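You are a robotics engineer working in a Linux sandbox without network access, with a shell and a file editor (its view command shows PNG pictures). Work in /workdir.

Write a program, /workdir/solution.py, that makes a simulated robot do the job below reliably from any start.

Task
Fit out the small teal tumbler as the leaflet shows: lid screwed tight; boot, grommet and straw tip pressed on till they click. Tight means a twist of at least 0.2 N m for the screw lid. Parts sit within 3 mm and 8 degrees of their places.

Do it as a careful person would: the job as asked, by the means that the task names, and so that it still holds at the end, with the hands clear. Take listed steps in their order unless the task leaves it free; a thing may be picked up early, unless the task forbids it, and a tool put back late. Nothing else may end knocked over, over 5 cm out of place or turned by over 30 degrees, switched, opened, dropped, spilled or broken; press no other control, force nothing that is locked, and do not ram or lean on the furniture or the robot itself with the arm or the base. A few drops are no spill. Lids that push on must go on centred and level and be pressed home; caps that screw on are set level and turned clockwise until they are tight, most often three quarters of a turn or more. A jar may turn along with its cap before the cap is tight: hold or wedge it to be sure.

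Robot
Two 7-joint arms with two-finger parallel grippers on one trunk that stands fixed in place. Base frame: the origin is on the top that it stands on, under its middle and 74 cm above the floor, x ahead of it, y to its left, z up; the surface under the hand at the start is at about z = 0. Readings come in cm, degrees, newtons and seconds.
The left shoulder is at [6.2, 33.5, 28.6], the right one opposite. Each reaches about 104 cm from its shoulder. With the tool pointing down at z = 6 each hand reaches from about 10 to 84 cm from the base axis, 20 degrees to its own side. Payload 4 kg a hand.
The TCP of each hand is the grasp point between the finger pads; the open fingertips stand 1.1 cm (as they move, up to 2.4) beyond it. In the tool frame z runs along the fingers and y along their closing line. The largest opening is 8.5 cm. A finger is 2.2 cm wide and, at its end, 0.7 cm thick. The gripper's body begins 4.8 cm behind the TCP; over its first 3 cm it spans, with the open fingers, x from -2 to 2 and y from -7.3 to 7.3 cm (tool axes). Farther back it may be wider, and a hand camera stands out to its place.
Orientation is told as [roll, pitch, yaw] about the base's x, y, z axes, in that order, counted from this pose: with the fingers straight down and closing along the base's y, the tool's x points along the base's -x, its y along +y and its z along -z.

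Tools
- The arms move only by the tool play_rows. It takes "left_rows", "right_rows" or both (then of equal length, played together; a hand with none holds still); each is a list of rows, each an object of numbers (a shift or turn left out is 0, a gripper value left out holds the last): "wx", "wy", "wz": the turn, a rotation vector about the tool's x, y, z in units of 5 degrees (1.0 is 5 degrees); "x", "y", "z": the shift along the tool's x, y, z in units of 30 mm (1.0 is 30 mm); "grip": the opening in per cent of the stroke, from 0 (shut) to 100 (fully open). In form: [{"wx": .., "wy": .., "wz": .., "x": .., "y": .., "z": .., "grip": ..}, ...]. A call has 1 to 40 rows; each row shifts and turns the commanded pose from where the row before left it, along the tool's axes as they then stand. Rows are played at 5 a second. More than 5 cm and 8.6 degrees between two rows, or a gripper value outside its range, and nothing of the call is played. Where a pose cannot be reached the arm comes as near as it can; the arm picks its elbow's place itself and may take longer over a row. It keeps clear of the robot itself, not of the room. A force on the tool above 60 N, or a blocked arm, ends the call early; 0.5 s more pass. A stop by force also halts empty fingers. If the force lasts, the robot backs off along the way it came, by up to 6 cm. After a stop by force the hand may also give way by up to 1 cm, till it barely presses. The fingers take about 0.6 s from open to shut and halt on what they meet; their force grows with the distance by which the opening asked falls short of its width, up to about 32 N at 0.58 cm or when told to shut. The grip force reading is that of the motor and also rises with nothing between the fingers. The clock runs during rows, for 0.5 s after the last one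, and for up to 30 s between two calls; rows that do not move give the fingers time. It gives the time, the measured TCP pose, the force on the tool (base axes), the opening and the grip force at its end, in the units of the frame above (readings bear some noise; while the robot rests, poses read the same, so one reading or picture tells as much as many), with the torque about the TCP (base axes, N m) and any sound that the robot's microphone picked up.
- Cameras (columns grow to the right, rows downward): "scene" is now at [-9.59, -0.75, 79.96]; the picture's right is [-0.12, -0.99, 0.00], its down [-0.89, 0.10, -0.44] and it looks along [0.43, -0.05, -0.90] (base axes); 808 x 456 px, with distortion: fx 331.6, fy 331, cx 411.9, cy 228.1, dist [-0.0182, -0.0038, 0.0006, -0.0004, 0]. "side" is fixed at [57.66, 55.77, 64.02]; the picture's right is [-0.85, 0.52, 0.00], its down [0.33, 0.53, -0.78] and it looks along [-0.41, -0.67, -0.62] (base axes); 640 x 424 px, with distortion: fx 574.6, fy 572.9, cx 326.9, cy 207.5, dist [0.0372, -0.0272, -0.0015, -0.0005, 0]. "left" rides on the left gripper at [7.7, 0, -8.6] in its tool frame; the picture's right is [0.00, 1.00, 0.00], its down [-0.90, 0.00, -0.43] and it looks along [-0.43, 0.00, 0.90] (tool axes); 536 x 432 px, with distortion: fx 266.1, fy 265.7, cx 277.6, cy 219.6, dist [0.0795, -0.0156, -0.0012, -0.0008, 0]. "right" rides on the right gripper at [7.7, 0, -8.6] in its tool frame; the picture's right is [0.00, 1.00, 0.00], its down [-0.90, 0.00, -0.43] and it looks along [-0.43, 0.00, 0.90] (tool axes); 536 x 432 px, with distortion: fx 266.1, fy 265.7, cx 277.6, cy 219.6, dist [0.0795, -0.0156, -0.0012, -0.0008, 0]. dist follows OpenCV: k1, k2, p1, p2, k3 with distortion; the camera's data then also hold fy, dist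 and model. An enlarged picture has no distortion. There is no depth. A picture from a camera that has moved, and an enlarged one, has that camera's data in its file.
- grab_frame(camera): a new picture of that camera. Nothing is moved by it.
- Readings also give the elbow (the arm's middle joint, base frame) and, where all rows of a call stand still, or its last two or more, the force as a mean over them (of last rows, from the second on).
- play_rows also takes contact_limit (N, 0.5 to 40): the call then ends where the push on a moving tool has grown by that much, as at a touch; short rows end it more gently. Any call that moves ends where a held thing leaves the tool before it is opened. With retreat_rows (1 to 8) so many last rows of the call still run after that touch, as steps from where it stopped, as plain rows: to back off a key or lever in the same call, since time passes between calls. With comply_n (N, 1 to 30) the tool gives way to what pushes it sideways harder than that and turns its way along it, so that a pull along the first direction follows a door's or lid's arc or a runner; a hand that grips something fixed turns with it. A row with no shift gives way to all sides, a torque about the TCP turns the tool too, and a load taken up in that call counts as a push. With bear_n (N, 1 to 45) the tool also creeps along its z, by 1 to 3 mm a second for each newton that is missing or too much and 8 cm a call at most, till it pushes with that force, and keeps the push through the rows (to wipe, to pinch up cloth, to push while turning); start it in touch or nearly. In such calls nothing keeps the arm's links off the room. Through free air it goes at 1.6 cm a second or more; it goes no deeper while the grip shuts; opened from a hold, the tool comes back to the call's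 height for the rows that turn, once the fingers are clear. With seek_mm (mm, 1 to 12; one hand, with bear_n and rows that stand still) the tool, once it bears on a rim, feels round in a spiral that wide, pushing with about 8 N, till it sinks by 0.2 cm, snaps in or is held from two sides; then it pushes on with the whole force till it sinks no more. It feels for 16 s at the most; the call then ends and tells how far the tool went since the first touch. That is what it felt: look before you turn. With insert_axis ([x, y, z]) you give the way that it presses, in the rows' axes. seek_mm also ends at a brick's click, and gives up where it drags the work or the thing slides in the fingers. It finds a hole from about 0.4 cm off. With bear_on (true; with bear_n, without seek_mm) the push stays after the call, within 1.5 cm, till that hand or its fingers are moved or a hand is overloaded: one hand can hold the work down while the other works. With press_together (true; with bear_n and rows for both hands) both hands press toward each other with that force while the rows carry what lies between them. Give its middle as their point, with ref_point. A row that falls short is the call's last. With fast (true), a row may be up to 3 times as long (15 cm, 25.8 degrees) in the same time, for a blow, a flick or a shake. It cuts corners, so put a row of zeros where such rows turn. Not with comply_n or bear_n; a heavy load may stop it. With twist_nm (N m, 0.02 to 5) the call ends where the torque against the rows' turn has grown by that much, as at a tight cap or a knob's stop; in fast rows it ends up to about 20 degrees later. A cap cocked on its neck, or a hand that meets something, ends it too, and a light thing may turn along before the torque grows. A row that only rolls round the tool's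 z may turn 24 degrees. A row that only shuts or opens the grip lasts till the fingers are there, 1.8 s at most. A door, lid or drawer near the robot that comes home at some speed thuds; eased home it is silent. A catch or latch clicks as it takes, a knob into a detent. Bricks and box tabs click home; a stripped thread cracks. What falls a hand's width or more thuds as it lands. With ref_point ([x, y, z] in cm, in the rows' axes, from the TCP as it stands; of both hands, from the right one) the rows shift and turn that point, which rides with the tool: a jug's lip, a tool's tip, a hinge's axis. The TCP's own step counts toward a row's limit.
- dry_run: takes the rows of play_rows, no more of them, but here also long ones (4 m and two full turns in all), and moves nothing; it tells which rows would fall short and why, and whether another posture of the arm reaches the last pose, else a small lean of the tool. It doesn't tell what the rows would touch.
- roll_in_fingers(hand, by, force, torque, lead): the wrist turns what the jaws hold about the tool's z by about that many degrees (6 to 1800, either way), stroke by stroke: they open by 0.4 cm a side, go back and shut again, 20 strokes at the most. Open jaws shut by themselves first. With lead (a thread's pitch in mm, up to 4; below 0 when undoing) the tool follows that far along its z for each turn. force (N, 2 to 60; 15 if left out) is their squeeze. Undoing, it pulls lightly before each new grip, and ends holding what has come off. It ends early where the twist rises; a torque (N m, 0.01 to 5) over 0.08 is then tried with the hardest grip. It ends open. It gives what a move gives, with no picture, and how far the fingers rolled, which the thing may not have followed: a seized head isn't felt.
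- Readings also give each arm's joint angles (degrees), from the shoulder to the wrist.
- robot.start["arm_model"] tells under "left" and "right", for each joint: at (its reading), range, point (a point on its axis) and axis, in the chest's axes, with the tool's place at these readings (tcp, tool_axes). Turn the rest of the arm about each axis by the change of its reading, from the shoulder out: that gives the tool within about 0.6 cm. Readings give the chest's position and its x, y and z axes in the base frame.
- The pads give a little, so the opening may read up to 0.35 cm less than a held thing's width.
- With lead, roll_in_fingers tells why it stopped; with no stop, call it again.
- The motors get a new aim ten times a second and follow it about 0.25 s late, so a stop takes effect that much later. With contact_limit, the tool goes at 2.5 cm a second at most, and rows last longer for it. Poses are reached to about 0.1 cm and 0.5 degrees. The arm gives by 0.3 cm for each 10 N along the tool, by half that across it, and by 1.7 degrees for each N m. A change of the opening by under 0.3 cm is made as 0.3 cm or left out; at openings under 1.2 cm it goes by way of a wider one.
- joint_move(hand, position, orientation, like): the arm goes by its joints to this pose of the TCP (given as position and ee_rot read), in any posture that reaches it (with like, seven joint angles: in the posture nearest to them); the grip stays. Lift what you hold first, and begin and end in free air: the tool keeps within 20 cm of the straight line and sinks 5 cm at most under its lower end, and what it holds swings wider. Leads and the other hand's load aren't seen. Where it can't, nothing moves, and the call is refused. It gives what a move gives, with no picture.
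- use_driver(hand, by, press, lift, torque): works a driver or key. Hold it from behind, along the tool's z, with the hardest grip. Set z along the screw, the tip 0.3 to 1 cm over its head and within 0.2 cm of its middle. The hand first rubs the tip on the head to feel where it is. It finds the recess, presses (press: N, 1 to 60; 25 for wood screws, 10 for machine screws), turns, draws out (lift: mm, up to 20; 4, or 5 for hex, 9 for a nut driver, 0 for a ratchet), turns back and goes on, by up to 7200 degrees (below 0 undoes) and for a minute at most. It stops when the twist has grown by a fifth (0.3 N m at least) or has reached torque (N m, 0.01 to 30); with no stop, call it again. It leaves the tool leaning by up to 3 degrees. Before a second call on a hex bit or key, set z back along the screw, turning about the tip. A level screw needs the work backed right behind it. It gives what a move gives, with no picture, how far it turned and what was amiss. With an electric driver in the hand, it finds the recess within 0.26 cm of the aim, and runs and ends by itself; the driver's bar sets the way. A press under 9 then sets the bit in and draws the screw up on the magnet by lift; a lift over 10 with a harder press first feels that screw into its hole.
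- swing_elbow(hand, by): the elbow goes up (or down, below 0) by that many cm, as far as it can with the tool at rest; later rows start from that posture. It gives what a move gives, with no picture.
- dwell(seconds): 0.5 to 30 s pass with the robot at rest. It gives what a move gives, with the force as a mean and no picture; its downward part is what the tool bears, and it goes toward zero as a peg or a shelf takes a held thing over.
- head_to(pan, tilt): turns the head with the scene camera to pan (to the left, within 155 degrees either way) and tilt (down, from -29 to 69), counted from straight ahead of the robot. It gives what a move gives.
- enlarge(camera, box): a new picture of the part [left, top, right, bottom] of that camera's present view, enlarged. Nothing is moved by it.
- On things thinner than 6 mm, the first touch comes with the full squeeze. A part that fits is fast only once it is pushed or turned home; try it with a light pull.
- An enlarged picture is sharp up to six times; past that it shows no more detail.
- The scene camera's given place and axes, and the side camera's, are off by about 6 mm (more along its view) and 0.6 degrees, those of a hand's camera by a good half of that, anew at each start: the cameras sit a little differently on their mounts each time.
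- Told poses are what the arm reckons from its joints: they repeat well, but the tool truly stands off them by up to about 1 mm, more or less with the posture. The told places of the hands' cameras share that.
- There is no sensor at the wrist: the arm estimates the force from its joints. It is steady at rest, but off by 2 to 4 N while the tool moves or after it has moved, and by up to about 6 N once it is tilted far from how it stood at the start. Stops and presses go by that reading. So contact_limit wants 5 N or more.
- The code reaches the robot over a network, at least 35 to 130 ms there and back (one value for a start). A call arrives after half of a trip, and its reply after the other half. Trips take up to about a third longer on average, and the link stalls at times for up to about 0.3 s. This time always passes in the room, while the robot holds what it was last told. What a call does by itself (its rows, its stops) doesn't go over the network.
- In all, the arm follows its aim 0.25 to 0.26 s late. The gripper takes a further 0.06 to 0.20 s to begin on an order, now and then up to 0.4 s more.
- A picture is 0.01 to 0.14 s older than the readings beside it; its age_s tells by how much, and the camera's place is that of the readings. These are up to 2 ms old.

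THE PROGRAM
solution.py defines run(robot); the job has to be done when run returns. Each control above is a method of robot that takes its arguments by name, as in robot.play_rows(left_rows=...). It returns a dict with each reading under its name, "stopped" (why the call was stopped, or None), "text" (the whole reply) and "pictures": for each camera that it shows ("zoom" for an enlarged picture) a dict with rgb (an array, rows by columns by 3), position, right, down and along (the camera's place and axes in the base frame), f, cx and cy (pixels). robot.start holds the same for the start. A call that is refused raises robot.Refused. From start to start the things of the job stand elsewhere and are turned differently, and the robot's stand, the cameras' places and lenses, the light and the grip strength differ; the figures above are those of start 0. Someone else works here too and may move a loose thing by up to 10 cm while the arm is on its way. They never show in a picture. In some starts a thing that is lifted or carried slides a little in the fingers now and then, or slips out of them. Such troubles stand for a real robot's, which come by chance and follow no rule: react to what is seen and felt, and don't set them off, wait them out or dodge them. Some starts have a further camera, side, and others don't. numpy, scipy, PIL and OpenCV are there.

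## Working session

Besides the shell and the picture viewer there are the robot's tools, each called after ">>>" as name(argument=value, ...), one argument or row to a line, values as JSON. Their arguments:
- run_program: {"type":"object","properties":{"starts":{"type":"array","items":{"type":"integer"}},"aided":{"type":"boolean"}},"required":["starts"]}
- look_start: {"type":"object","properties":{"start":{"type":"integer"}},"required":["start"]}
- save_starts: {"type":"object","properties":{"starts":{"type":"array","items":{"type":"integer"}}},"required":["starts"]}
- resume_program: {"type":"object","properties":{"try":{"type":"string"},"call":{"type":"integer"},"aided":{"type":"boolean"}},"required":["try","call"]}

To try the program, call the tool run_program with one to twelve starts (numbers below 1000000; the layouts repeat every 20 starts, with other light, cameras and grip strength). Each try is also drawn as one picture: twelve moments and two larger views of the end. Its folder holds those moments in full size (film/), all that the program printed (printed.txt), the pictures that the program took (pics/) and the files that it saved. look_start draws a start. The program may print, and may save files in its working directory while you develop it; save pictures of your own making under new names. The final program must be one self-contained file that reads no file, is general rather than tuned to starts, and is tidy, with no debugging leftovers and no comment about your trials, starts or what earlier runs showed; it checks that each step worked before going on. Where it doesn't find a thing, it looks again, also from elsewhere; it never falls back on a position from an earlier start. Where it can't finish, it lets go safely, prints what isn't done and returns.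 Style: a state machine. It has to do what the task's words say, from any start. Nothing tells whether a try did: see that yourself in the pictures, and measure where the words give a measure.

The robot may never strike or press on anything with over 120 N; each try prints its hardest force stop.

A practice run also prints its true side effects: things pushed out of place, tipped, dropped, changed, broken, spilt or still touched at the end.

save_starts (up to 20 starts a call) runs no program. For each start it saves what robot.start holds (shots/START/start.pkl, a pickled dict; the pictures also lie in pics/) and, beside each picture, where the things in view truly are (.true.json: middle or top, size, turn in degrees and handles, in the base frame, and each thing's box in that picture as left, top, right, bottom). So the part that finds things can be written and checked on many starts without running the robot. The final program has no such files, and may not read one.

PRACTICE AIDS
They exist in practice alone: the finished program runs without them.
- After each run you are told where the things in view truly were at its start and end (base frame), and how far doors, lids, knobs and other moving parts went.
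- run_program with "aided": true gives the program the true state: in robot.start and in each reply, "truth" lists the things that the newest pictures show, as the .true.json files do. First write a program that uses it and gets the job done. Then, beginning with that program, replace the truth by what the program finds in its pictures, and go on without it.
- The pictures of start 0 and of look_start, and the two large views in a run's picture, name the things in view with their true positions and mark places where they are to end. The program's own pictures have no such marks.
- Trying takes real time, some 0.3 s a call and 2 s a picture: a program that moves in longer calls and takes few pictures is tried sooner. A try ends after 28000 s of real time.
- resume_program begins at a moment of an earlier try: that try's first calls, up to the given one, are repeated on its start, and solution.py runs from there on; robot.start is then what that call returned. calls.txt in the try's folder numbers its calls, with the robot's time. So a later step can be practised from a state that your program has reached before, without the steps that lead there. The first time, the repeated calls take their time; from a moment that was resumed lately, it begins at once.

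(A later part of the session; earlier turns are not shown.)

```bash
cd /workdir; mkdir -p w; python3 -c "
import json,glob,pickle
for i in range(20):
    s=pickle.load(open(f'shots/{i}/start.pkl','rb'))
    print('== start',i,list(s['pictures']), s['left_position'],s['left_ee_rot'],s['right_position'],s['right_ee_rot'],s['head pan, tilt'],s['chest position'], s['pictures']['scene']['position'])
    T={}
    for f in glob.glob(f'shots/{i}/pics/*.true.json'):
        for t in json.load(open(f))['things']: T[t['name']]=t
    for n,t in sorted(T.items()): print('   ',n,t['centre'],t['size'],t['yaw'],t['tilt'],t['foot_top_z'], [k for k in t if k not in ('name','centre','size','yaw','tilt','foot_top_z','box')])
" > w/all.txt; head -c 29000 w/all.txt
```

```text
== start 0 ['scene', 'right', 'left', 'side'] [45.83, 4.32, 25.6] [-0.1, 0.1, 0.2] [37.07, -27.19, 33.62] [0.0, 0.0, 0.0] [-6.7, 64.0] [-0.01, 0.01, 28.58] [-9.59 -0.75 79.96]
    cup parts board [27.6, 21.1, 4.6] [19.0, 22.0, 9.1] -69.0 0 [0.0, 9.1] []
    daisy topper [23.8, -16.8, 3.2] [3.8, 3.5, 1.1] -108.0 0 [2.6, 3.7] []
    drinking straw [32.9, -24.4, 9.1] [0.8, 0.8, 17.8] -108.0 0 [0.2, 18.0] []
    lid parts board [29.5, -18.6, 1.7] [18.0, 22.0, 3.4] -108.0 0 [0.0, 3.4] []
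    ring handle [23.3, 15.6, 5.9] [9.1, 6.2, 6.6] -69.0 0 [2.6, 9.2] []
    screw lid [32.1, -15.8, 2.8] [5.8, 5.8, 1.9] -73.0 0 [1.8, 3.7] []
    seal ring [20.3, 25.0, 2.9] [5.1, 5.1, 0.8] -69.0 0 [2.5, 3.4] []
    silicone boot [21.5, -1.5, 1.3] [6.4, 6.4, 2.6] -82.0 0 [0.0, 2.6] []
    small teal tumbler [35.5, 17.6, 4.6] [5.7, 5.7, 12.7] -57.0 90 [1.8, 7.5] []
    straw grommet [25.4, -11.6, 2.0] [2.1, 2.1, 1.5] -108.0 0 [1.2, 2.7] []
    straw tip [22.1, -22.1, 3.9] [1.3, 1.3, 2.6] -108.0 0 [2.6, 5.2] []
    tumbler leaflet [54.3, -0.3, 13.3] [42.0, 19.3, 26.5] -91.0 0 [0.0, 26.5] []
== start 1 ['scene', 'right', 'left', 'side'] [43.04, 16.17, 31.97] [0.0, 0.0, 0.1] [44.45, -11.76, 24.53] [0.0, 0.0, 0.0] [10.1, 61.8] [0.01, -0.01, 28.59] [-9.37  1.18 80.21]
    cup parts board [30.5, 27.1, 4.6] [19.0, 22.0, 9.1] -94.0 0 [0.0, 9.1] []
    daisy topper [20.4, -10.9, 3.2] [3.8, 3.5, 1.1] -106.0 0 [2.6, 3.7] []
    drinking straw [29.7, -18.2, 9.1] [0.8, 0.8, 17.8] -106.0 0 [0.2, 18.0] []
    lid parts board [26.2, -12.5, 1.7] [18.0, 22.0, 3.4] -106.0 0 [0.0, 3.4] []
    ring handle [24.3, 23.9, 5.9] [9.1, 6.2, 6.6] -94.0 0 [2.6, 9.2] []
    screw lid [28.3, -9.7, 2.8] [5.8, 5.8, 1.9] -141.0 0 [1.8, 3.7] []
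    seal ring [25.5, 33.8, 2.9] [5.1, 5.1, 0.8] -94.0 0 [2.5, 3.4] []
    silicone boot [25.3, 5.5, 1.3] [6.4, 6.4, 2.6] -111.0 0 [0.0, 2.6] []
    small teal tumbler [38.4, 32.6, 4.6] [5.7, 5.7, 12.7] -98.0 90 [1.8, 7.5] []
    straw grommet [21.9, -5.6, 2.0] [2.1, 2.1, 1.5] -106.0 0 [1.2, 2.7] []
    straw tip [18.9, -16.2, 3.9] [1.3, 1.3, 2.6] -106.0 0 [2.6, 5.2] []
    tumbler leaflet [54.2, 3.2, 13.3] [42.0, 19.3, 26.5] -92.0 0 [0.0, 26.5] []
== start 2 ['scene', 'right', 'left', 'side'] [37.19, -5.58, 25.96] [0.0, 0.0, 0.0] [39.24, -49.0, 29.37] [0.0, -0.1, 0.0] [1.9, 68.8] [-0.02, 0.0, 28.57] [-10.2    0.19  79.45]
    cup parts board [32.9, 12.0, 4.6] [19.0, 22.0, 9.1] -98.0 0 [0.0, 9.1] []
    daisy topper [28.2, -30.6, 3.2] [3.8, 3.5, 1.1] -87.0 0 [2.6, 3.7] []
    drinking straw [39.5, -34.5, 9.1] [0.8, 0.8, 17.8] -87.0 0 [0.2, 18.0] []
    lid parts board [34.2, -30.2, 1.7] [18.0, 22.0, 3.4] -87.0 0 [0.0, 3.4] []
    mica tub [66.5, -72.0, 3.5] [5.4, 5.4, 7.0] -75.0 0 [0.0, 7.0] []
    ring handle [26.4, 9.2, 5.9] [9.1, 6.2, 6.6] -98.0 0 [2.6, 9.2] []
    screw lid [36.7, -21.4, 2.8] [5.8, 5.8, 1.9] -123.0 0 [1.8, 3.7] []
    seal ring [28.3, 19.0, 2.9] [5.1, 5.1, 0.8] -98.0 0 [2.5, 3.4] []
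    silicone boot [27.3, -13.5, 1.3] [6.4, 6.4, 2.6] -86.0 0 [0.0, 2.6] []
    small teal tumbler [40.0, 1.9, 4.6] [5.7, 5.7, 12.7] -100.0 90 [1.8, 7.5] []
    straw grommet [27.9, -25.1, 2.0] [2.1, 2.1, 1.5] -87.0 0 [1.2, 2.7] []
    straw tip [28.5, -36.1, 3.9] [1.3, 1.3, 2.6] -87.0 0 [2.6, 5.2] []
    tumbler leaflet [59.0, -11.1, 13.3] [42.0, 19.3, 26.5] -90.0 0 [0.0, 26.5] []
== start 3 ['scene', 'right', 'left', 'side'] [54.07, 5.93, 28.8] [0.0, 0.0, 0.0] [40.66, -36.09, 31.78] [0.0, -0.1, 0.0] [-1.9, 62.8] [-0.01, 0.0, 28.58] [-9.4  -0.23 80.1 ]
    cup parts board [26.1, 16.3, 4.6] [19.0, 22.0, 9.1] -86.0 0 [0.0, 9.1] []
    daisy topper [19.2, -20.8, 3.2] [3.8, 3.5, 1.1] -106.0 0 [2.6, 3.7] []
    drinking straw [28.6, -28.1, 9.1] [0.8, 0.8, 17.8] -106.0 0 [0.2, 18.0] []
    lid parts board [25.0, -22.5, 1.7] [18.0, 22.0, 3.4] -106.0 0 [0.0, 3.4] []
    mica tub [56.5, -67.0, 3.5] [5.4, 5.4, 7.0] -74.0 0 [0.0, 7.0] []
    ring handle [20.4, 12.2, 5.9] [9.1, 6.2, 6.6] -86.0 0 [2.6, 9.2] []
    screw lid [36.0, -15.6, 2.2] [5.8, 5.8, 1.9] -9.0 28 [-0.4, 4.9] []
    seal ring [20.2, 22.1, 2.9] [5.1, 5.1, 0.8] -86.0 0 [2.5, 3.4] []
    silicone boot [18.8, -4.2, 1.3] [6.4, 6.4, 2.6] -89.0 0 [0.0, 2.6] []
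    small teal tumbler [35.3, 10.7, 4.6] [5.7, 5.7, 12.7] -6.0 90 [1.8, 7.5] []
    straw grommet [20.7, -15.5, 2.0] [2.1, 2.1, 1.5] -106.0 0 [1.2, 2.7] []
    straw tip [17.7, -26.1, 3.9] [1.3, 1.3, 2.6] -106.0 0 [2.6, 5.2] []
    tumbler leaflet [51.0, -2.0, 13.3] [42.0, 19.3, 26.5] -92.0 0 [0.0, 26.5] []
== start 4 ['scene', 'right', 'left', 'side'] [37.55, -1.89, 24.1] [0.0, 0.0, 0.0] [47.11, -53.57, 33.09] [0.0, 0.0, 0.0] [-16.1, 61.8] [0.01, 0.01, 28.58] [-9.54 -1.86 80.21]
    cup parts board [29.3, 9.1, 4.6] [19.0, 22.0, 9.1] -87.0 0 [0.0, 9.1] []
    daisy topper [23.6, -30.3, 3.2] [3.8, 3.5, 1.1] -85.0 0 [2.6, 3.7] []
    drinking straw [34.9, -33.9, 9.1] [0.8, 0.8, 17.8] -85.0 0 [0.2, 18.0] []
    lid parts board [29.5, -29.8, 1.7] [18.0, 22.0, 3.4] -85.0 0 [0.0, 3.4] []
    mica tub [61.5, -72.0, 3.5] [5.4, 5.4, 7.0] -75.0 0 [0.0, 7.0] []
    ring handle [23.5, 5.2, 5.9] [9.1, 6.2, 6.6] -87.0 0 [2.6, 9.2] []
    screw lid [31.8, -19.8, 2.4] [5.8, 5.8, 1.9] 68.0 33 [-0.5, 5.3] []
    seal ring [23.5, 15.1, 2.9] [5.1, 5.1, 0.8] -87.0 0 [2.5, 3.4] []
    silicone boot [24.0, -10.7, 1.3] [6.4, 6.4, 2.6] -70.0 0 [0.0, 2.6] []
    small teal tumbler [32.6, 11.7, 4.6] [5.7, 5.7, 12.7] -78.0 90 [1.8, 7.5] []
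    straw grommet [25.7, -19.9, 0.8] [2.1, 2.1, 1.5] -159.0 0 [0.0, 1.5] []
    straw tip [24.0, -35.8, 3.9] [1.3, 1.3, 2.6] -85.0 0 [2.6, 5.2] []
    tumbler leaflet [53.2, -10.2, 13.3] [42.0, 19.3, 26.5] -91.0 0 [0.0, 26.5] []
== start 5 ['scene', 'right', 'left', 'side'] [36.77, 8.33, 34.19] [0.0, -0.1, 0.2] [48.59, -37.89, 24.36] [0.0, 0.0, 0.0] [8.5, 63.1] [0.02, -0.01, 28.57] [-9.51  0.97 80.06]
    cup parts board [28.8, 17.2, 4.6] [19.0, 22.0, 9.1] -89.0 0 [0.0, 9.1] []
    daisy topper [22.2, -20.0, 3.2] [3.8, 3.5, 1.1] -98.0 0 [2.6, 3.7] []
    drinking straw [32.5, -26.0, 9.1] [0.8, 0.8, 17.8] -98.0 0 [0.2, 18.0] []
    lid parts board [28.2, -20.8, 1.7] [18.0, 22.0, 3.4] -98.0 0 [0.0, 3.4] []
    mica tub [61.5, -62.0, 3.5] [5.4, 5.4, 7.0] -74.0 0 [0.0, 7.0] []
    ring handle [22.9, 13.4, 5.9] [9.1, 6.2, 6.6] -89.0 0 [2.6, 9.2] []
    screw lid [34.2, -13.4, 2.8] [5.8, 5.8, 1.9] 58.0 0 [1.8, 3.7] []
    seal ring [23.1, 23.3, 2.9] [5.1, 5.1, 0.8] -89.0 0 [2.5, 3.4] []
    silicone boot [23.6, -3.1, 1.3] [6.4, 6.4, 2.6] -78.0 0 [0.0, 2.6] []
    small teal tumbler [32.0, 22.1, 4.6] [5.7, 5.7, 12.7] -40.0 90 [1.8, 7.5] []
    straw grommet [23.0, -14.5, 2.0] [2.1, 2.1, 1.5] -98.0 0 [1.2, 2.7] []
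    straw tip [21.4, -25.4, 3.9] [1.3, 1.3, 2.6] -98.0 0 [2.6, 5.2] []
    tumbler leaflet [53.7, -3.3, 13.3] [42.0, 19.3, 26.5] -85.0 0 [0.0, 26.5] []
== start 6 ['scene', 'right', 'left', 'side'] [37.5, -3.14, 34.61] [0.0, 0.0, 0.0] [49.36, -56.8, 25.35] [0.0, 0.0, 0.0] [-14.0, 52.0] [-0.0, -0.02, 28.58] [-8.36 -1.91 81.47]
    cup parts board [28.4, 15.2, 4.6] [19.0, 22.0, 9.1] -80.0 0 [0.0, 9.1] []
    daisy topper [22.6, -25.8, 3.2] [3.8, 3.5, 1.1] -89.0 0 [2.6, 3.7] []
    drinking straw [33.7, -30.0, 9.1] [0.8, 0.8, 17.8] -89.0 0 [0.2, 18.0] []
    lid parts board [28.6, -25.6, 1.7] [18.0, 22.0, 3.4] -89.0 0 [0.0, 3.4] []
    mica tub [61.5, -67.0, 3.5] [5.4, 5.4, 7.0] -75.0 0 [0.0, 7.0] []
    ring handle [23.1, 10.5, 5.9] [9.1, 6.2, 6.6] -80.0 0 [2.6, 9.2] []
    screw lid [30.1, -22.4, 2.8] [5.8, 5.8, 1.9] -62.0 0 [1.8, 3.7] []
    seal ring [21.9, 20.4, 2.9] [5.1, 5.1, 0.8] -80.0 0 [2.5, 3.4] []
    silicone boot [21.7, -7.6, 1.3] [6.4, 6.4, 2.6] -69.0 0 [0.0, 2.6] []
    small teal tumbler [33.4, 12.0, 4.6] [5.7, 5.7, 12.7] 23.0 90 [1.8, 7.5] []
    straw grommet [22.4, -20.3, 2.0] [2.1, 2.1, 1.5] -89.0 0 [1.2, 2.7] []
    straw tip [22.7, -31.3, 3.9] [1.3, 1.3, 2.6] -89.0 0 [2.6, 5.2] []
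    tumbler leaflet [52.8, -10.6, 13.3] [42.0, 19.3, 26.5] -90.0 0 [0.0, 26.5] []
== start 7 ['scene', 'right', 'left', 'side'] [45.91, 2.28, 24.19] [0.0, 0.0, 0.0] [41.56, -52.89, 32.8] [0.0, 0.0, 0.1] [15.9, 68.8] [0.01, 0.0, 28.59] [-10.42   1.58  79.45]
    cup parts board [29.0, 12.9, 4.6] [19.0, 22.0, 9.1] -87.0 0 [0.0, 9.1] []
    daisy topper [23.5, -25.7, 3.2] [3.8, 3.5, 1.1] -88.0 0 [2.6, 3.7] []
    drinking straw [34.7, -29.7, 9.1] [0.8, 0.8, 17.8] -88.0 0 [0.2, 18.0] []
    lid parts board [29.5, -25.4, 1.7] [18.0, 22.0, 3.4] -88.0 0 [0.0, 3.4] []
    mica tub [61.5, -67.0, 3.5] [5.4, 5.4, 7.0] -74.0 0 [0.0, 7.0] []
    ring handle [23.2, 8.9, 5.9] [9.1, 6.2, 6.6] -87.0 0 [2.6, 9.2] []
    screw lid [31.5, -20.5, 2.8] [5.8, 5.8, 1.9] 105.0 0 [1.8, 3.7] []
    seal ring [23.2, 18.9, 2.9] [5.1, 5.1, 0.8] -87.0 0 [2.5, 3.4] []
    silicone boot [21.5, -4.1, 1.3] [6.4, 6.4, 2.6] -84.0 0 [0.0, 2.6] []
    small teal tumbler [32.5, 17.9, 4.6] [5.7, 5.7, 12.7] -16.0 90 [1.8, 7.5] []
    straw grommet [23.3, -20.2, 2.0] [2.1, 2.1, 1.5] -88.0 0 [1.2, 2.7] []
    straw tip [23.7, -31.2, 3.9] [1.3, 1.3, 2.6] -88.0 0 [2.6, 5.2] []
    tumbler leaflet [54.4, -15.0, 13.3] [42.0, 19.3, 26.5] -96.0 0 [0.0, 26.5] []
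== start 8 ['scene', 'right', 'left', 'side'] [53.72, 8.18, 29.28] [0.0, 0.0, 0.0] [46.12, -28.74, 30.29] [0.0, 0.1, 0.1] [-2.7, 55.8] [0.01, 0.0, 28.58] [-8.55 -0.36 80.96]
    cup parts board [28.4, 20.9, 4.6] [19.0, 22.0, 9.1] -97.0 0 [0.0, 9.1] []
    daisy topper [20.7, -19.6, 3.2] [3.8, 3.5, 1.1] -95.0 0 [2.6, 3.7] []
    drinking straw [31.3, -25.0, 9.1] [0.8, 0.8, 17.8] -95.0 0 [0.2, 18.0] []
    lid parts board [26.7, -20.1, 1.7] [18.0, 22.0, 3.4] -95.0 0 [0.0, 3.4] []
    ring handle [22.0, 18.0, 5.9] [9.1, 6.2, 6.6] -97.0 0 [2.6, 9.2] []
    screw lid [33.7, -20.4, 2.8] [5.8, 5.8, 1.9] 173.0 0 [1.8, 3.7] []
    seal ring [23.7, 27.8, 2.9] [5.1, 5.1, 0.8] -97.0 0 [2.5, 3.4] []
    silicone boot [22.8, 0.7, 1.3] [6.4, 6.4, 2.6] -91.0 0 [0.0, 2.6] []
    small teal tumbler [37.3, 25.8, 4.6] [5.7, 5.7, 12.7] -107.0 90 [1.8, 7.5] []
    straw grommet [22.6, -9.8, 1.0] [2.1, 2.1, 1.5] -62.0 51 [-0.5, 2.5] []
    straw tip [20.2, -25.1, 3.9] [1.3, 1.3, 2.6] -95.0 0 [2.6, 5.2] []
    tumbler leaflet [53.1, -4.5, 13.3] [42.0, 19.3, 26.5] -88.0 0 [0.0, 26.5] []
== start 9 ['scene', 'right', 'left', 'side'] [44.73, 10.92, 26.02] [0.0, 0.0, 0.1] [42.89, -33.45, 31.79] [0.0, 0.0, 0.0] [1.3, 68.8] [-0.0, -0.01, 28.58] [-10.2    0.13  79.45]
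    cup parts board [32.5, 20.5, 4.6] [19.0, 22.0, 9.1] -97.0 0 [0.0, 9.1] []
    daisy topper [25.9, -20.5, 3.2] [3.8, 3.5, 1.1] -101.0 0 [2.6, 3.7] []
    drinking straw [35.9, -26.9, 9.1] [0.8, 0.8, 17.8] -101.0 0 [0.2, 18.0] []
    lid parts board [31.8, -21.6, 1.7] [18.0, 22.0, 3.4] -101.0 0 [0.0, 3.4] []
    ring handle [26.1, 17.6, 5.9] [9.1, 6.2, 6.6] -97.0 0 [2.6, 9.2] []
    screw lid [40.2, -20.8, 2.8] [5.8, 5.8, 1.9] 122.0 0 [1.8, 3.7] []
    seal ring [27.8, 27.4, 2.9] [5.1, 5.1, 0.8] -97.0 0 [2.5, 3.4] []
    silicone boot [26.7, -0.7, 1.3] [6.4, 6.4, 2.6] -74.0 0 [0.0, 2.6] []
    small teal tumbler [37.3, 16.2, 4.6] [5.7, 5.7, 12.7] -46.0 90 [1.8, 7.5] []
    straw grommet [26.9, -15.1, 2.0] [2.1, 2.1, 1.5] -101.0 0 [1.2, 2.7] []
    straw tip [24.9, -25.9, 3.9] [1.3, 1.3, 2.6] -101.0 0 [2.6, 5.2] []
    tumbler leaflet [61.5, 12.9, 13.3] [42.0, 19.3, 26.5] -92.0 0 [0.0, 26.5] []
== start 10 ['scene', 'right', 'left', 'side'] [54.08, 5.05, 30.95] [0.0, 0.0, 0.1] [45.24, -30.14, 32.52] [0.0, 0.0, 0.0] [21.1, 60.1] [0.01, -0.0, 28.59] [-9.52  2.5  80.42]
    cup parts board [32.0, 21.1, 4.6] [19.0, 22.0, 9.1] -73.0 0 [0.0, 9.1] []
    daisy topper [25.3, -20.5, 3.2] [3.8, 3.5, 1.1] -104.0 0 [2.6, 3.7] []
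    drinking straw [34.9, -27.5, 9.1] [0.8, 0.8, 17.8] -104.0 0 [0.2, 18.0] []
    lid parts board [31.1, -21.9, 1.7] [18.0, 22.0, 3.4] -104.0 0 [0.0, 3.4] []
    ring handle [27.4, 15.8, 5.9] [9.1, 6.2, 6.6] -73.0 0 [2.6, 9.2] []
    screw lid [35.1, -17.4, 2.8] [5.8, 5.8, 1.9] 74.0 0 [1.8, 3.7] []
    seal ring [25.0, 25.5, 2.9] [5.1, 5.1, 0.8] -73.0 0 [2.5, 3.4] []
    silicone boot [26.8, -1.9, 1.3] [6.4, 6.4, 2.6] -110.0 0 [0.0, 2.6] []
    small teal tumbler [34.7, 22.2, 4.6] [5.7, 5.7, 12.7] -177.0 90 [1.8, 7.5] []
    straw grommet [26.6, -15.1, 2.0] [2.1, 2.1, 1.5] -104.0 0 [1.2, 2.7] []
    straw tip [24.0, -25.8, 3.9] [1.3, 1.3, 2.6] -104.0 0 [2.6, 5.2] []
    tumbler leaflet [59.3, -9.8, 13.3] [42.0, 19.3, 26.5] -83.0 0 [0.0, 26.5] []
== start 11 ['scene', 'right', 'left', 'side'] [53.99, -5.85, 28.14] [0.0, 0.0, -0.1] [46.6, -58.4, 25.27] [-0.1, 0.0, 0.0] [7.3, 59.0] [0.01, 0.01, 28.57] [-8.98  0.89 80.55]
    cup parts board [30.2, 12.7, 4.6] [19.0, 22.0, 9.1] -79.0 0 [0.0, 9.1] []
    daisy topper [20.1, -25.3, 3.2] [3.8, 3.5, 1.1] -100.0 0 [2.6, 3.7] []
    drinking straw [30.2, -31.5, 9.1] [0.8, 0.8, 17.8] -100.0 0 [0.2, 18.0] []
    lid parts board [26.1, -26.3, 1.7] [18.0, 22.0, 3.4] -100.0 0 [0.0, 3.4] []
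    mica tub [61.5, -67.0, 3.5] [5.4, 5.4, 7.0] -74.0 0 [0.0, 7.0] []
    ring handle [24.9, 8.0, 5.9] [9.1, 6.2, 6.6] -79.0 0 [2.6, 9.2] []
    screw lid [33.9, -19.6, 2.8] [5.8, 5.8, 1.9] -175.0 0 [1.8, 3.7] []
    seal ring [23.6, 17.8, 2.9] [5.1, 5.1, 0.8] -79.0 0 [2.5, 3.4] []
    silicone boot [23.2, -6.4, 1.3] [6.4, 6.4, 2.6] -63.0 0 [0.0, 2.6] []
    small teal tumbler [36.8, 21.1, 4.6] [5.7, 5.7, 12.7] -108.0 90 [1.8, 7.5] []
    straw grommet [24.1, -15.6, 0.9] [2.1, 2.1, 1.5] -32.0 51 [-0.7, 2.5] []
    straw tip [19.2, -30.7, 3.9] [1.3, 1.3, 2.6] -100.0 0 [2.6, 5.2] []
    tumbler leaflet [56.6, -5.5, 13.3] [42.0, 19.3, 26.5] -91.0 0 [0.0, 26.5] []
== start 12 ['scene', 'right', 'left', 'side'] [36.8, 8.07, 34.07] [0.0, 0.0, 0.1] [46.34, -28.38, 34.31] [0.0, 0.0, 0.0] [22.4, 68.8] [-0.01, -0.0, 28.58] [-10.63   2.2   79.45]
    cup parts board [31.1, 18.3, 4.6] [19.0, 22.0, 9.1] -65.0 0 [0.0, 9.1] []
    daisy topper [21.3, -16.2, 3.2] [3.8, 3.5, 1.1] -116.0 0 [2.6, 3.7] []
    drinking straw [29.2, -25.1, 9.1] [0.8, 0.8, 17.8] -116.0 0 [0.2, 18.0] []
    lid parts board [26.7, -18.8, 1.7] [18.0, 22.0, 3.4] -116.0 0 [0.0, 3.4] []
    ring handle [27.2, 12.4, 5.9] [9.1, 6.2, 6.6] -65.0 0 [2.6, 9.2] []
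    screw lid [35.2, -19.8, 2.8] [5.8, 5.8, 1.9] -122.0 0 [1.8, 3.7] []
    seal ring [23.4, 21.6, 2.9] [5.1, 5.1, 0.8] -65.0 0 [2.5, 3.4] []
    silicone boot [24.6, -0.7, 1.3] [6.4, 6.4, 2.6] -91.0 0 [0.0, 2.6] []
    small teal tumbler [35.5, 13.7, 4.6] [5.7, 5.7, 12.7] -55.0 90 [1.8, 7.5] []
    straw grommet [31.1, -9.8, 0.9] [2.1, 2.1, 1.5] 31.0 51 [-0.7, 2.5] []
    straw tip [18.8, -21.1, 3.9] [1.3, 1.3, 2.6] -116.0 0 [2.6, 5.2] []
    tumbler leaflet [56.8, -0.9, 13.3] [42.0, 19.3, 26.5] -91.0 0 [0.0, 26.5] []
== start 13 ['scene', 'right', 'left', 'side'] [37.63, 1.73, 24.76] [0.0, 0.0, 0.0] [43.32, -32.94, 29.39] [0.0, -0.2, 0.0] [-8.9, 62.5] [0.0, 0.01, 28.6] [-9.43 -1.03 80.14]
    cup parts board [31.9, 17.9, 4.6] [19.0, 22.0, 9.1] -98.0 0 [0.0, 9.1] []
    daisy topper [20.6, -18.6, 3.2] [3.8, 3.5, 1.1] -106.0 0 [2.6, 3.7] []
    drinking straw [29.9, -26.0, 9.1] [0.8, 0.8, 17.8] -106.0 0 [0.2, 18.0] []
    lid parts board [26.4, -20.3, 1.7] [18.0, 22.0, 3.4] -106.0 0 [0.0, 3.4] []
    mica tub [61.5, -62.0, 3.5] [5.4, 5.4, 7.0] -74.0 0 [0.0, 7.0] []
    ring handle [25.4, 15.1, 5.9] [9.1, 6.2, 6.6] -98.0 0 [2.6, 9.2] []
    screw lid [35.3, -20.6, 2.8] [5.8, 5.8, 1.9] 114.0 0 [1.8, 3.7] []
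    seal ring [27.3, 24.8, 2.9] [5.1, 5.1, 0.8] -98.0 0 [2.5, 3.4] []
    silicone boot [23.0, -0.5, 1.3] [6.4, 6.4, 2.6] -86.0 0 [0.0, 2.6] []
    small teal tumbler [34.5, 16.4, 4.6] [5.7, 5.7, 12.7] 143.0 90 [1.8, 7.5] []
    straw grommet [22.1, -13.4, 2.0] [2.1, 2.1, 1.5] -106.0 0 [1.2, 2.7] []
    straw tip [19.1, -23.9, 3.9] [1.3, 1.3, 2.6] -106.0 0 [2.6, 5.2] []
    tumbler leaflet [55.6, 1.3, 13.3] [42.0, 19.3, 26.5] -89.0 0 [0.0, 26.5] []
== start 14 ['scene', 'right', 'left', 'side'] [46.67, 41.5, 32.04] [0.0, 0.0, 0.1] [45.19, -8.5, 30.25] [0.0, 0.0, 0.0] [14.8, 66.9] [-0.0, 0.0, 28.59] [-10.15   1.54  79.64]
    cup parts board [24.1, 31.4, 4.6] [19.0, 22.0, 9.1] -90.0 0 [0.0, 9.1] []
    daisy topper [16.7, -6.8, 3.2] [3.8, 3.5, 1.1] -106.0 0 [2.6, 3.7] []
    drinking straw [26.0, -14.2, 9.1] [0.8, 0.8, 17.8] -106.0 0 [0.2, 18.0] []
    lid parts board [22.4, -8.5, 1.7] [18.0, 22.0, 3.4] -106.0 0 [0.0, 3.4] []
    mica tub [55.5, 73.0, 3.5] [5.4, 5.4, 7.0] -106.0 0 [0.0, 7.0] []
    ring handle [18.1, 27.8, 5.9] [9.1, 6.2, 6.6] -90.0 0 [2.6, 9.2] []
    screw lid [30.0, -8.8, 2.8] [5.8, 5.8, 1.9] -33.0 0 [1.8, 3.7] []
    seal ring [18.6, 37.7, 2.9] [5.1, 5.1, 0.8] -90.0 0 [2.5, 3.4] []
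    silicone boot [17.1, 11.8, 1.3] [6.4, 6.4, 2.6] -70.0 0 [0.0, 2.6] []
    small teal tumbler [31.1, 26.4, 4.6] [5.7, 5.7, 12.7] -61.0 90 [1.8, 7.5] []
    straw grommet [18.2, -1.5, 2.0] [2.1, 2.1, 1.5] -106.0 0 [1.2, 2.7] []
    straw tip [15.1, -12.1, 3.9] [1.3, 1.3, 2.6] -106.0 0 [2.6, 5.2] []
    tumbler leaflet [50.3, 10.4, 13.3] [42.0, 19.3, 26.5] -88.0 0 [0.0, 26.5] []
== start 15 ['scene', 'right', 'left', 'side'] [44.45, 11.91, 30.65] [0.0, -0.1, 0.1] [46.16, -28.68, 25.03] [0.0, 0.0, 0.0] [20.2, 59.2] [0.0, -0.0, 28.6] [-9.38  2.43 80.52]
    cup parts board [32.1, 18.7, 4.6] [19.0, 22.0, 9.1] -82.0 0 [0.0, 9.1] []
    daisy topper [23.2, -18.2, 3.2] [3.8, 3.5, 1.1] -94.0 0 [2.6, 3.7] []
    drinking straw [33.8, -23.5, 9.1] [0.8, 0.8, 17.8] -94.0 0 [0.2, 18.0] []
    lid parts board [29.2, -18.6, 1.7] [18.0, 22.0, 3.4] -94.0 0 [0.0, 3.4] []
    mica tub [61.5, -62.0, 3.5] [5.4, 5.4, 7.0] -74.0 0 [0.0, 7.0] []
    ring handle [26.7, 14.2, 5.9] [9.1, 6.2, 6.6] -82.0 0 [2.6, 9.2] []
    screw lid [36.2, -11.9, 2.8] [5.8, 5.8, 1.9] 176.0 0 [1.8, 3.7] []
    seal ring [25.8, 24.1, 2.9] [5.1, 5.1, 0.8] -82.0 0 [2.5, 3.4] []
    silicone boot [23.5, 1.7, 1.3] [6.4, 6.4, 2.6] -112.0 0 [0.0, 2.6] []
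    small teal tumbler [36.1, 19.7, 4.6] [5.7, 5.7, 12.7] 91.0 90 [1.8, 7.5] []
    straw grommet [22.9, -5.7, 0.8] [2.1, 2.1, 1.5] 177.0 180 [0.0, 1.5] []
    straw tip [22.8, -23.7, 3.9] [1.3, 1.3, 2.6] -94.0 0 [2.6, 5.2] []
    tumbler leaflet [56.0, -0.6, 13.3] [42.0, 19.3, 26.5] -89.0 0 [0.0, 26.5] []
== start 16 ['scene', 'right', 'left', 'side'] [36.84, 7.76, 33.18] [0.0, 0.0, 0.0] [46.25, -28.52, 33.57] [0.1, 0.0, 0.1] [3.1, 68.8] [0.01, 0.04, 28.57] [-10.21   0.31  79.45]
    cup parts board [29.5, 20.6, 4.6] [19.0, 22.0, 9.1] -117.0 0 [0.0, 9.1] []
    daisy topper [22.2, -19.0, 3.2] [3.8, 3.5, 1.1] -89.0 0 [2.6, 3.7] []
    drinking straw [33.2, -23.3, 9.1] [0.8, 0.8, 17.8] -89.0 0 [0.2, 18.0] []
    lid parts board [28.2, -18.9, 1.7] [18.0, 22.0, 3.4] -89.0 0 [0.0, 3.4] []
    ring handle [22.5, 20.0, 5.9] [9.1, 6.2, 6.6] -117.0 0 [2.6, 9.2] []
    screw lid [34.2, -11.9, 2.8] [5.8, 5.8, 1.9] 17.0 0 [1.8, 3.7] []
    seal ring [27.4, 28.6, 2.9] [5.1, 5.1, 0.8] -117.0 0 [2.5, 3.4] []
    silicone boot [25.0, -3.6, 1.3] [6.4, 6.4, 2.6] -81.0 0 [0.0, 2.6] []
    small teal tumbler [33.3, 14.3, 4.6] [5.7, 5.7, 12.7] -22.0 90 [1.8, 7.5] []
    straw grommet [22.1, -13.5, 2.0] [2.1, 2.1, 1.5] -89.0 0 [1.2, 2.7] []
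    straw tip [22.3, -24.5, 3.9] [1.3, 1.3, 2.6] -89.0 0 [2.6, 5.2] []
    tumbler leaflet [56.4, -4.3, 13.3] [42.0, 19.3, 26.5] -92.0 0 [0.0, 26.5] []
== start 17 ['scene', 'right', 'left', 'side'] [45.85, 3.35, 25.31] [0.0, 0.0, 0.0] [43.3, -32.9, 29.85] [0.0, -0.1, 0.0] [1.9, 59.5] [-0.0, -0.01, 28.59] [-8.98  0.22 80.49]
    cup parts board [33.3, 17.5, 4.6] [19.0, 22.0, 9.1] -82.0 0 [0.0, 9.1] []
    daisy topper [28.5, -20.6, 3.2] [3.8, 3.5, 1.1] -82.0 0 [2.6, 3.7] []
    drinking straw [40.0, -23.5, 9.1] [0.8, 0.8, 17.8] -82.0 0 [0.2, 18.0] []
    lid parts board [34.4, -19.7, 1.7] [18.0, 22.0, 3.4] -82.0 0 [0.0, 3.4] []
    ring handle [27.8, 13.0, 5.9] [9.1, 6.2, 6.6] -82.0 0 [2.6, 9.2] []
    screw lid [35.3, -24.4, 2.8] [5.8, 5.8, 1.9] -87.0 0 [1.8, 3.7] []
    seal ring [26.9, 22.9, 2.9] [5.1, 5.1, 0.8] -82.0 0 [2.5, 3.4] []
    silicone boot [29.3, -2.1, 1.3] [6.4, 6.4, 2.6] -122.0 0 [0.0, 2.6] []
    small teal tumbler [42.6, 11.1, 4.6] [5.7, 5.7, 12.7] 29.0 90 [1.8, 7.5] []
    straw grommet [27.7, -15.1, 2.0] [2.1, 2.1, 1.5] -82.0 0 [1.2, 2.7] []
    straw tip [29.3, -26.0, 3.9] [1.3, 1.3, 2.6] -82.0 0 [2.6, 5.2] []
    tumbler leaflet [61.9, 1.8, 13.3] [42.0, 19.3, 26.5] -90.0 0 [0.0, 26.5] []
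== start 18 ['scene', 'right', 'left', 'side'] [53.62, 8.8, 26.71] [0.0, 0.0, 0.0] [44.15, -31.76, 24.12] [0.0, 0.0, 0.0] [-8.3, 49.9] [-0.01, -0.01, 28.58] [-7.99 -1.17 81.76]
    cup parts board [37.2, 15.1, 4.6] [19.0, 22.0, 9.1] -86.0 0 [0.0, 9.1] []
    daisy topper [26.2, -21.6, 3.2] [3.8, 3.5, 1.1] -105.0 0 [2.6, 3.7] []
    drinking straw [35.6, -28.8, 9.1] [0.8, 0.8, 17.8] -105.0 0 [0.2, 18.0] []
    lid parts board [32.0, -23.2, 1.7] [18.0, 22.0, 3.4] -105.0 0 [0.0, 3.4] []
    ring handle [31.5, 11.0, 5.9] [9.1, 6.2, 6.6] -86.0 0 [2.6, 9.2] []
    screw lid [34.7, -17.6, 2.8] [5.8, 5.8, 1.9] 107.0 0 [1.8, 3.7] []
    seal ring [31.3, 20.9, 2.9] [5.1, 5.1, 0.8] -86.0 0 [2.5, 3.4] []
    silicone boot [30.8, -1.5, 1.3] [6.4, 6.4, 2.6] -94.0 0 [0.0, 2.6] []
    small teal tumbler [41.3, 12.0, 4.6] [5.7, 5.7, 12.7] -70.0 90 [1.8, 7.5] []
    straw grommet [27.7, -16.3, 2.0] [2.1, 2.1, 1.5] -105.0 0 [1.2, 2.7] []
    straw tip [24.7, -26.9, 3.9] [1.3, 1.3, 2.6] -105.0 0 [2.6, 5.2] []
    tumbler leaflet [60.8, -6.3, 13.3] [42.0, 19.3, 26.5] -91.0 0 [0.0, 26.5] []
== start 19 ['scene', 'right', 'left', 'side'] [44.85, 9.96, 32.22] [0.0, 0.0, 0.0] [53.02, -35.48, 28.44] [0.0, -0.1, 0.0] [-0.6, 62.9] [0.0, 0.0, 28.58] [-9.410e+00 -7.000e-02  8.009e+01]
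    cup parts board [27.6, 21.1, 4.6] [19.0, 22.0, 9.1] -102.0 0 [0.0, 9.1] []
    daisy topper [23.2, -19.2, 3.2] [3.8, 3.5, 1.1] -89.0 0 [2.6, 3.7] []
    drinking straw [34.3, -23.5, 9.1] [0.8, 0.8, 17.8] -89.0 0 [0.2, 18.0] []
    lid parts board [29.2, -19.1, 1.7] [18.0, 22.0, 3.4] -89.0 0 [0.0, 3.4] []
    mica tub [61.5, -62.0, 3.5] [5.4, 5.4, 7.0] -74.0 0 [0.0, 7.0] []
    ring handle [21.0, 18.7, 5.9] [9.1, 6.2, 6.6] -102.0 0 [2.6, 9.2] []
    screw lid [31.6, -11.9, 2.8] [5.8, 5.8, 1.9] 166.0 0 [1.8, 3.7] []
    seal ring [23.6, 28.3, 2.9] [5.1, 5.1, 0.8] -102.0 0 [2.5, 3.4] []
    silicone boot [25.6, -1.2, 1.3] [6.4, 6.4, 2.6] -61.0 0 [0.0, 2.6] []
    small teal tumbler [33.9, 14.5, 4.6] [5.7, 5.7, 12.7] -57.0 90 [1.8, 7.5] []
    straw grommet [23.1, -13.7, 2.0] [2.1, 2.1, 1.5] -89.0 0 [1.2, 2.7] []
    straw tip [23.3, -24.7, 3.9] [1.3, 1.3, 2.6] -89.0 0 [2.6, 5.2] []
    tumbler leaflet [54.3, 1.4, 13.3] [42.0, 19.3, 26.5] -84.0 0 [0.0, 26.5] []
```

```bash
cd /workdir; python3 -c "
import cv2, numpy as np
ims=[cv2.imread(f'shots/{i}/pics/000_scene.png')[20:340,180:640] for i in range(20)]
for i,m in enumerate(ims): 
    ims[i]=m.copy(); cv2.putText(ims[i],str(i),(5,25),0,0.9,(0,0,255),2)
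g=np.vstack([np.hstack(ims[r*4:r*4+4]) for r in range(5)])
cv2.imwrite('w/grid.png',g)
"
```

```text
(no output)
```

View /workdir/w/grid.png

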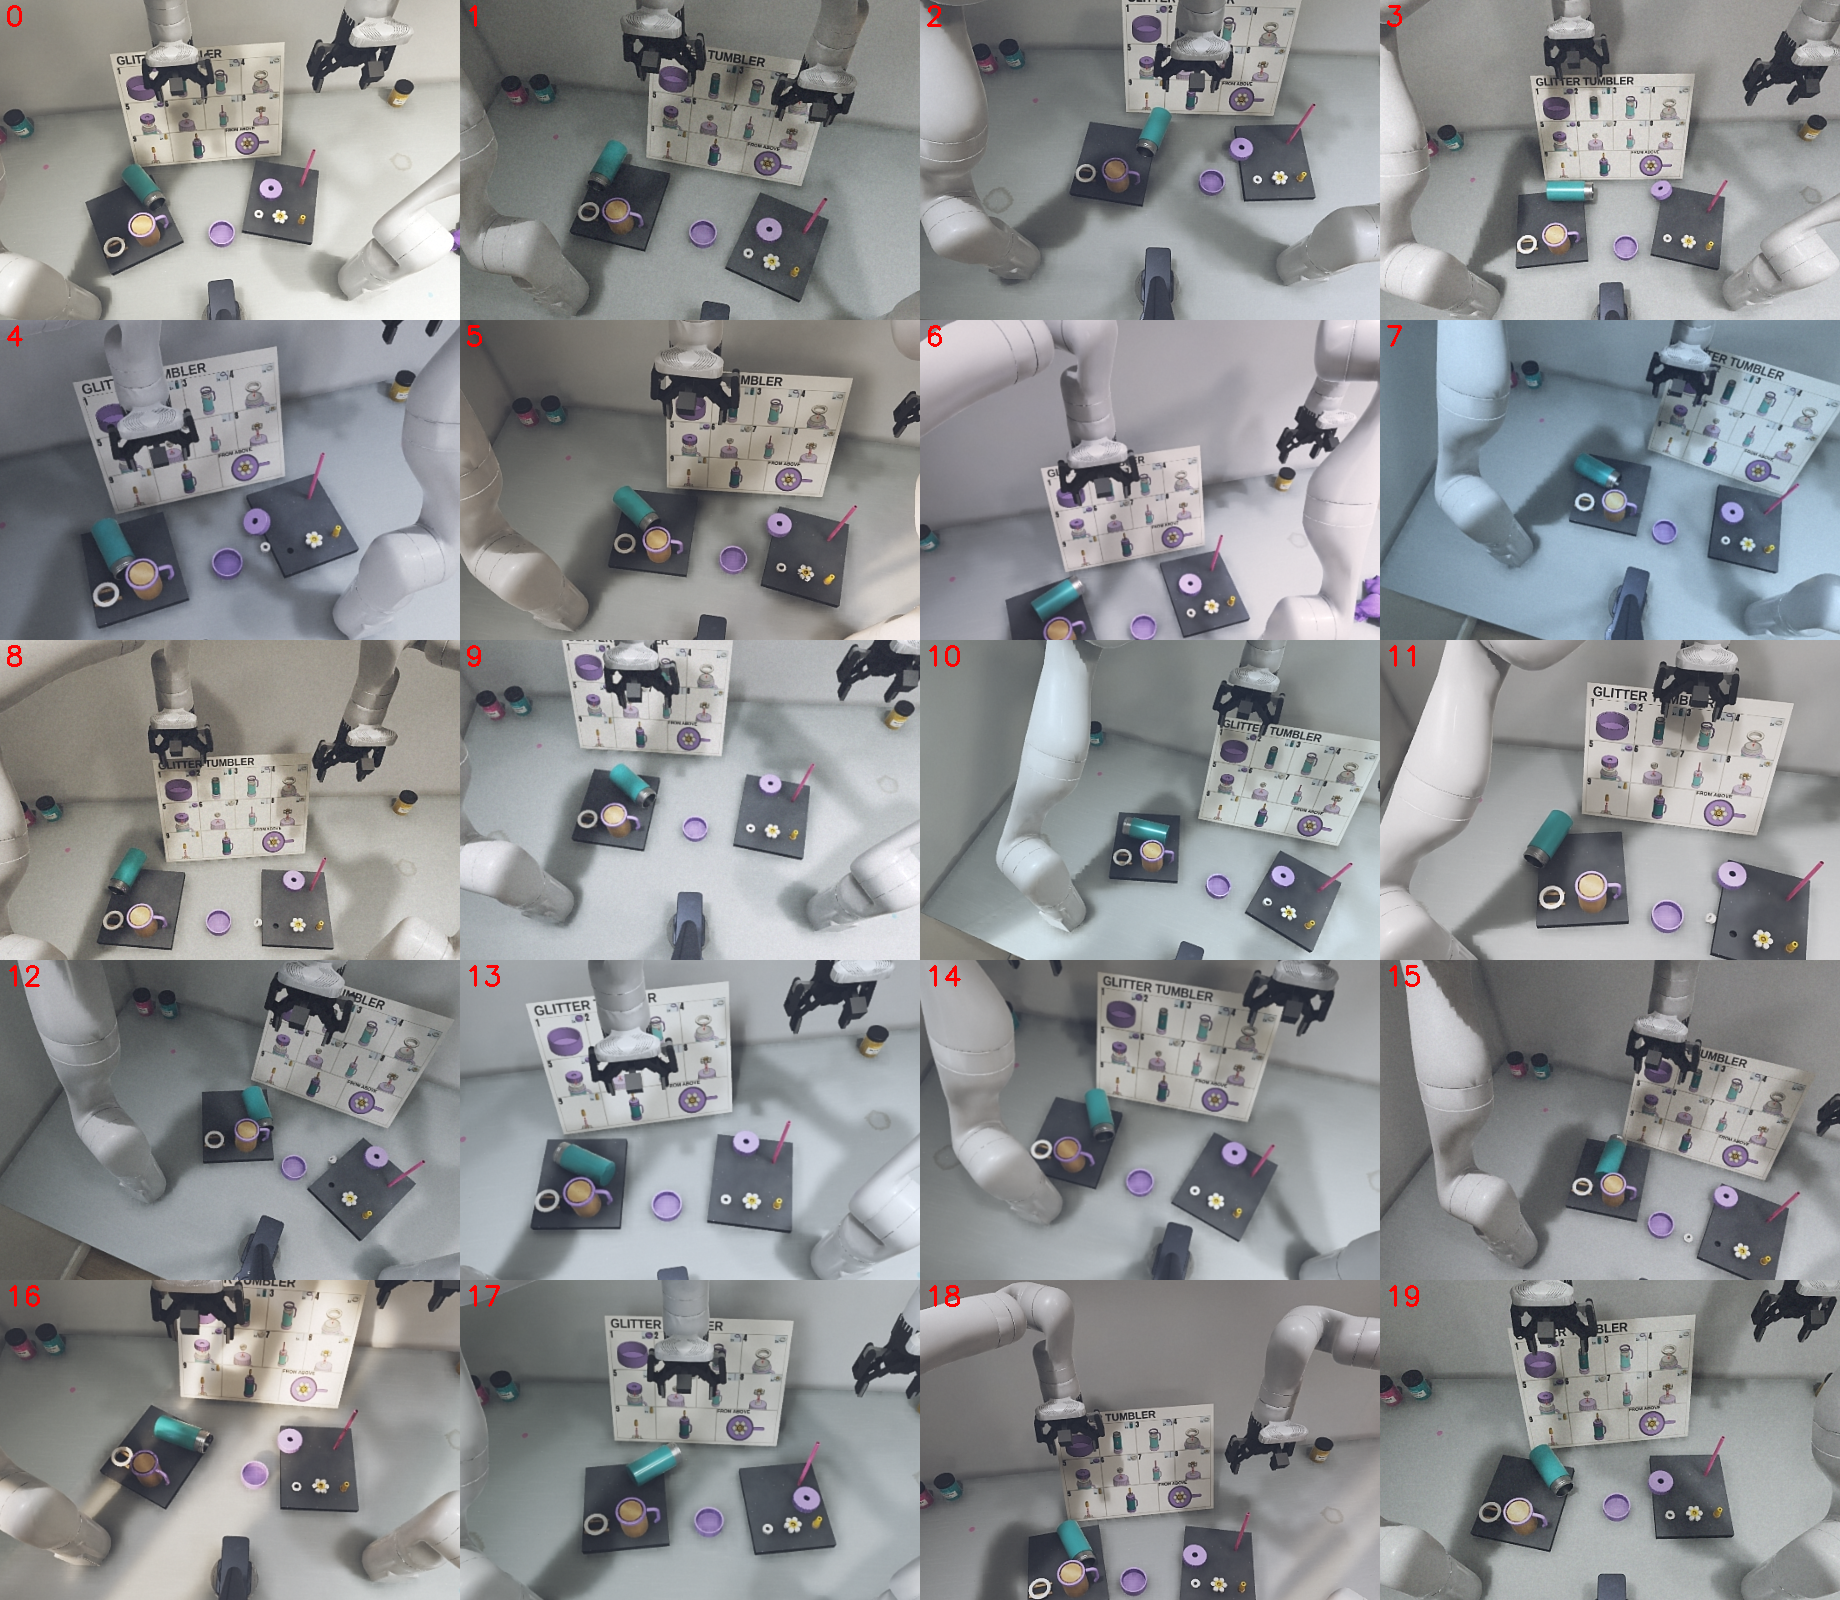

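```bash
cd /workdir; cat > solution.py <<'EOF'
import numpy as np, cv2
def sv(n,p): cv2.imwrite(n+'.png', p['rgb'][...,::-1])
def run(robot):
    r=robot.play_rows(left_rows=[{'y':1.2,'x':0.3,'z':-0.2}]*9)
    print(r['text']); print(r.keys(), r['pictures'].keys())
    r=robot.head_to(pan=0,tilt=48)
    print(r['text']); print(r.keys(), r['pictures'].keys())
    r=robot.grab_frame(camera='scene')
    print(r['text']); print(r.keys(), r['pictures'].keys())
    p=r['pictures']['scene']
    def proj(P):
        d=np.array(P)-p['position']; z=d@p['along']; return p['cx']+p['f']*(d@p['right'])/z, p['cy']+p['f']*(d@p['down'])/z
    a=proj([62,21,26.5]); b=proj([45,-21,0]); print(a,b)
    x0,y0,x1,y1=a[0]-5,a[1]-5,b[0]+25,b[1]+5
    r=robot.enlarge(camera='scene',box=[int(x0),int(y0),int(x1),int(y1)])
    print(r['text']); z=r['pictures']['zoom']; print({k:(v if k!='rgb' else v.shape) for k,v in z.items()})
    w=(x1-x0)/2; h=(y1-y0)/2
    for i in range(2):
        for j in range(2):
            r=robot.enlarge(camera='scene',box=[int(x0+i*w),int(y0+j*h),int(x0+(i+1)*w),int(y0+(j+1)*h)])
    for b in ([260,290,360,424],[350,260,480,390],[190,160,310,250],[300,220,370,280]):
        r=robot.enlarge(camera='side',box=b)
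        z=r['pictures']['zoom']; print({k:(v if k!='rgb' else v.shape) for k,v in z.items()})
EOF
```

```text
(no output)
```

>>> run_program(
  starts=[0],
  aided=true,
)

```text
start 0: the program ran to its end; ended at 6 s after 12 calls; force stops 0; side effects: none; picture: runs/002_start0/film.png
truly, at the start (base frame, cm): silicone boot middle [21.5, -1.5, 1.3], turned -82.0 degrees; ring handle middle [23.3, 15.6, 5.9], turned -69.0 degrees; seal ring middle [20.3, 25.0, 2.9], turned -69.0 degrees; drinking straw middle [32.9, -24.4, 9.1], turned -108.0 degrees; daisy topper middle [23.8, -16.8, 3.2], turned -108.0 degrees; small teal tumbler middle [35.5, 17.6, 4.6], turned -57.0 degrees; screw lid middle [32.1, -15.8, 2.8], turned -73.0 degrees; straw grommet middle [25.4, -11.6, 2.0], turned -108.0 degrees; straw tip middle [22.1, -22.1, 3.9], turned -108.0 degrees; tumbler leaflet middle [54.3, -0.3, 13.3], turned -91.0 degrees; cup parts board middle [27.6, 21.1, 4.6], turned -69.0 degrees; lid parts board middle [29.5, -18.6, 1.7], turned -108.0 degrees
truly, at the end (base frame, cm): silicone boot middle [21.5, -1.5, 1.3], turned -82.0 degrees; ring handle middle [23.3, 15.6, 5.9], turned -69.0 degrees; seal ring middle [20.3, 25.0, 2.9], turned -69.0 degrees; drinking straw middle [32.9, -24.4, 9.1], turned -108.0 degrees; daisy topper middle [23.8, -16.8, 3.2], turned -108.0 degrees; small teal tumbler middle [35.5, 17.6, 4.6], turned -57.0 degrees; screw lid middle [32.1, -15.8, 2.8], turned -73.0 degrees; straw grommet middle [25.4, -11.6, 2.0], turned -108.0 degrees; straw tip middle [22.1, -22.1, 3.9], turned -108.0 degrees; lid parts board middle [29.5, -18.6, 1.7], turned -108.0 degrees; cup parts board middle [27.6, 21.1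, 4.6], turned -69.0 degrees; tumbler leaflet middle [54.3, -0.3, 13.3], turned -91.0 degrees; mica tub middle [62.5, 55.0, 3.5], turned -104.0 degrees; mica tub middle [60.5, 63.0, 3.5], turned -106.0 degrees
18, -0.24]
left_opening: 8.53
left_grasp_force: 0.1
left_joint angles: [-70.5, 10.1, -72.3, 102.3, 9.8, 74.8, 175.6]
left_elbow: [7.3, 39.7, 70.09]
right_position: [37.07, -27.19, 33.61]
right_ee_rot: [0.0, 0.0, 0.0]
right_force: [-0.1, -0.2, -0.1]
right_moment: [0.01, -0.01, 0.0]
right_opening: 8.53
right_grasp_force: 0.0
right_joint angles: [118.4, -31.7, 72.2, 101.7, 30.0, 89.1, 130.4]
right_elbow: [17.1, -51.49, 64.71]
chest position: [-0.01, 0.01, 28.58]
chest axes: [[1.0, 0.0, 0.0], [0.0, 1.0, 0.0], [0.0, 0.0, 1.0]]
head pan, tilt: [-0.1, 48.1]
dict_keys(['stopped', 'text', 'time', 'left_position', 'left_ee_rot', 'left_force', 'left_moment', 'left_opening', 'left_grasp_force', 'left_joint angles', 'left_elbow', 'right_position', 'right_ee_rot', 'right_force', 'right_moment', 'right_opening', 'right_grasp_force', 'right_joint angles', 'right_elbow', 'chest position', 'chest axes', 'head pan, tilt', 'truth', 'pictures']) dict_keys([])
taken
dict_keys(['stopped', 'text', 'taken', 'truth', 'pictures']) dict_keys(['scene'])
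(np.float64(331.9694352734623), np.float64(172.45557823074125)) (np.float64(483.7335969258064), np.float64(281.6133809158756))
3.81 times; it has an f, cx and cy of its own
{'position': array([-7.730e+00, -2.000e-02,  8.202e+01]), 'right': array([-0.0023, -1.    ,  0.    ]), 'down': array([-0.744 ,  0.0017, -0.6682]), 'along': array([ 0.6682, -0.0015, -0.744 ]), 'f': 1263.5, 'cx': 384.2, 'cy': 233.7, 'age_s': 0.048, 'rgb': (455, 808, 3)}
{'position': array([57.66, 55.77, 64.02]), 'right': array([-0.8532,  0.5216,  0.    ]), 'down': array([ 0.3253,  0.5321, -0.7817]), 'along': array([-0.4077, -0.6669, -0.6237]), 'f': 1813.9, 'cx': 373.2, 'cy': -261.2, 'age_s': 0.046, 'rgb': (422, 640, 3)}
{'position': array([57.66, 55.77, 64.02]), 'right': array([-0.8532,  0.5216,  0.    ]), 'down': array([ 0.3253,  0.5321, -0.7817]), 'along': array([-0.4077, -0.6669, -0.6237]), 'f': 1865.8, 'cx': 34.5, 'cy': -170.8, 'age_s': 0.026, 'rgb': (422, 640, 3)}
{'position': array([57.66, 55.77, 64.02]), 'right': array([-0.8532,  0.5216,  0.    ]), 'down': array([ 0.3253,  0.5321, -0.7817]), 'along': array([-0.4077, -0.6669, -0.6237]), 'f': 2690.2, 'cx': 679.3, 'cy': 222.9, 'age_s': 0.049, 'rgb': (422, 640, 3)}
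{'position': array([57.66, 55.77, 64.02]), 'right': array([-0.8532,  0.5216,  0.    ]), 'down': array([ 0.3253,  0.5321, -0.7817]), 'along': array([-0.4077, -0.6669, -0.6237]), 'f': 4033.4, 'cx': 263.1, 'cy': -88.2, 'age_s': 0.029, 'rgb': (422, 640, 3)}
```

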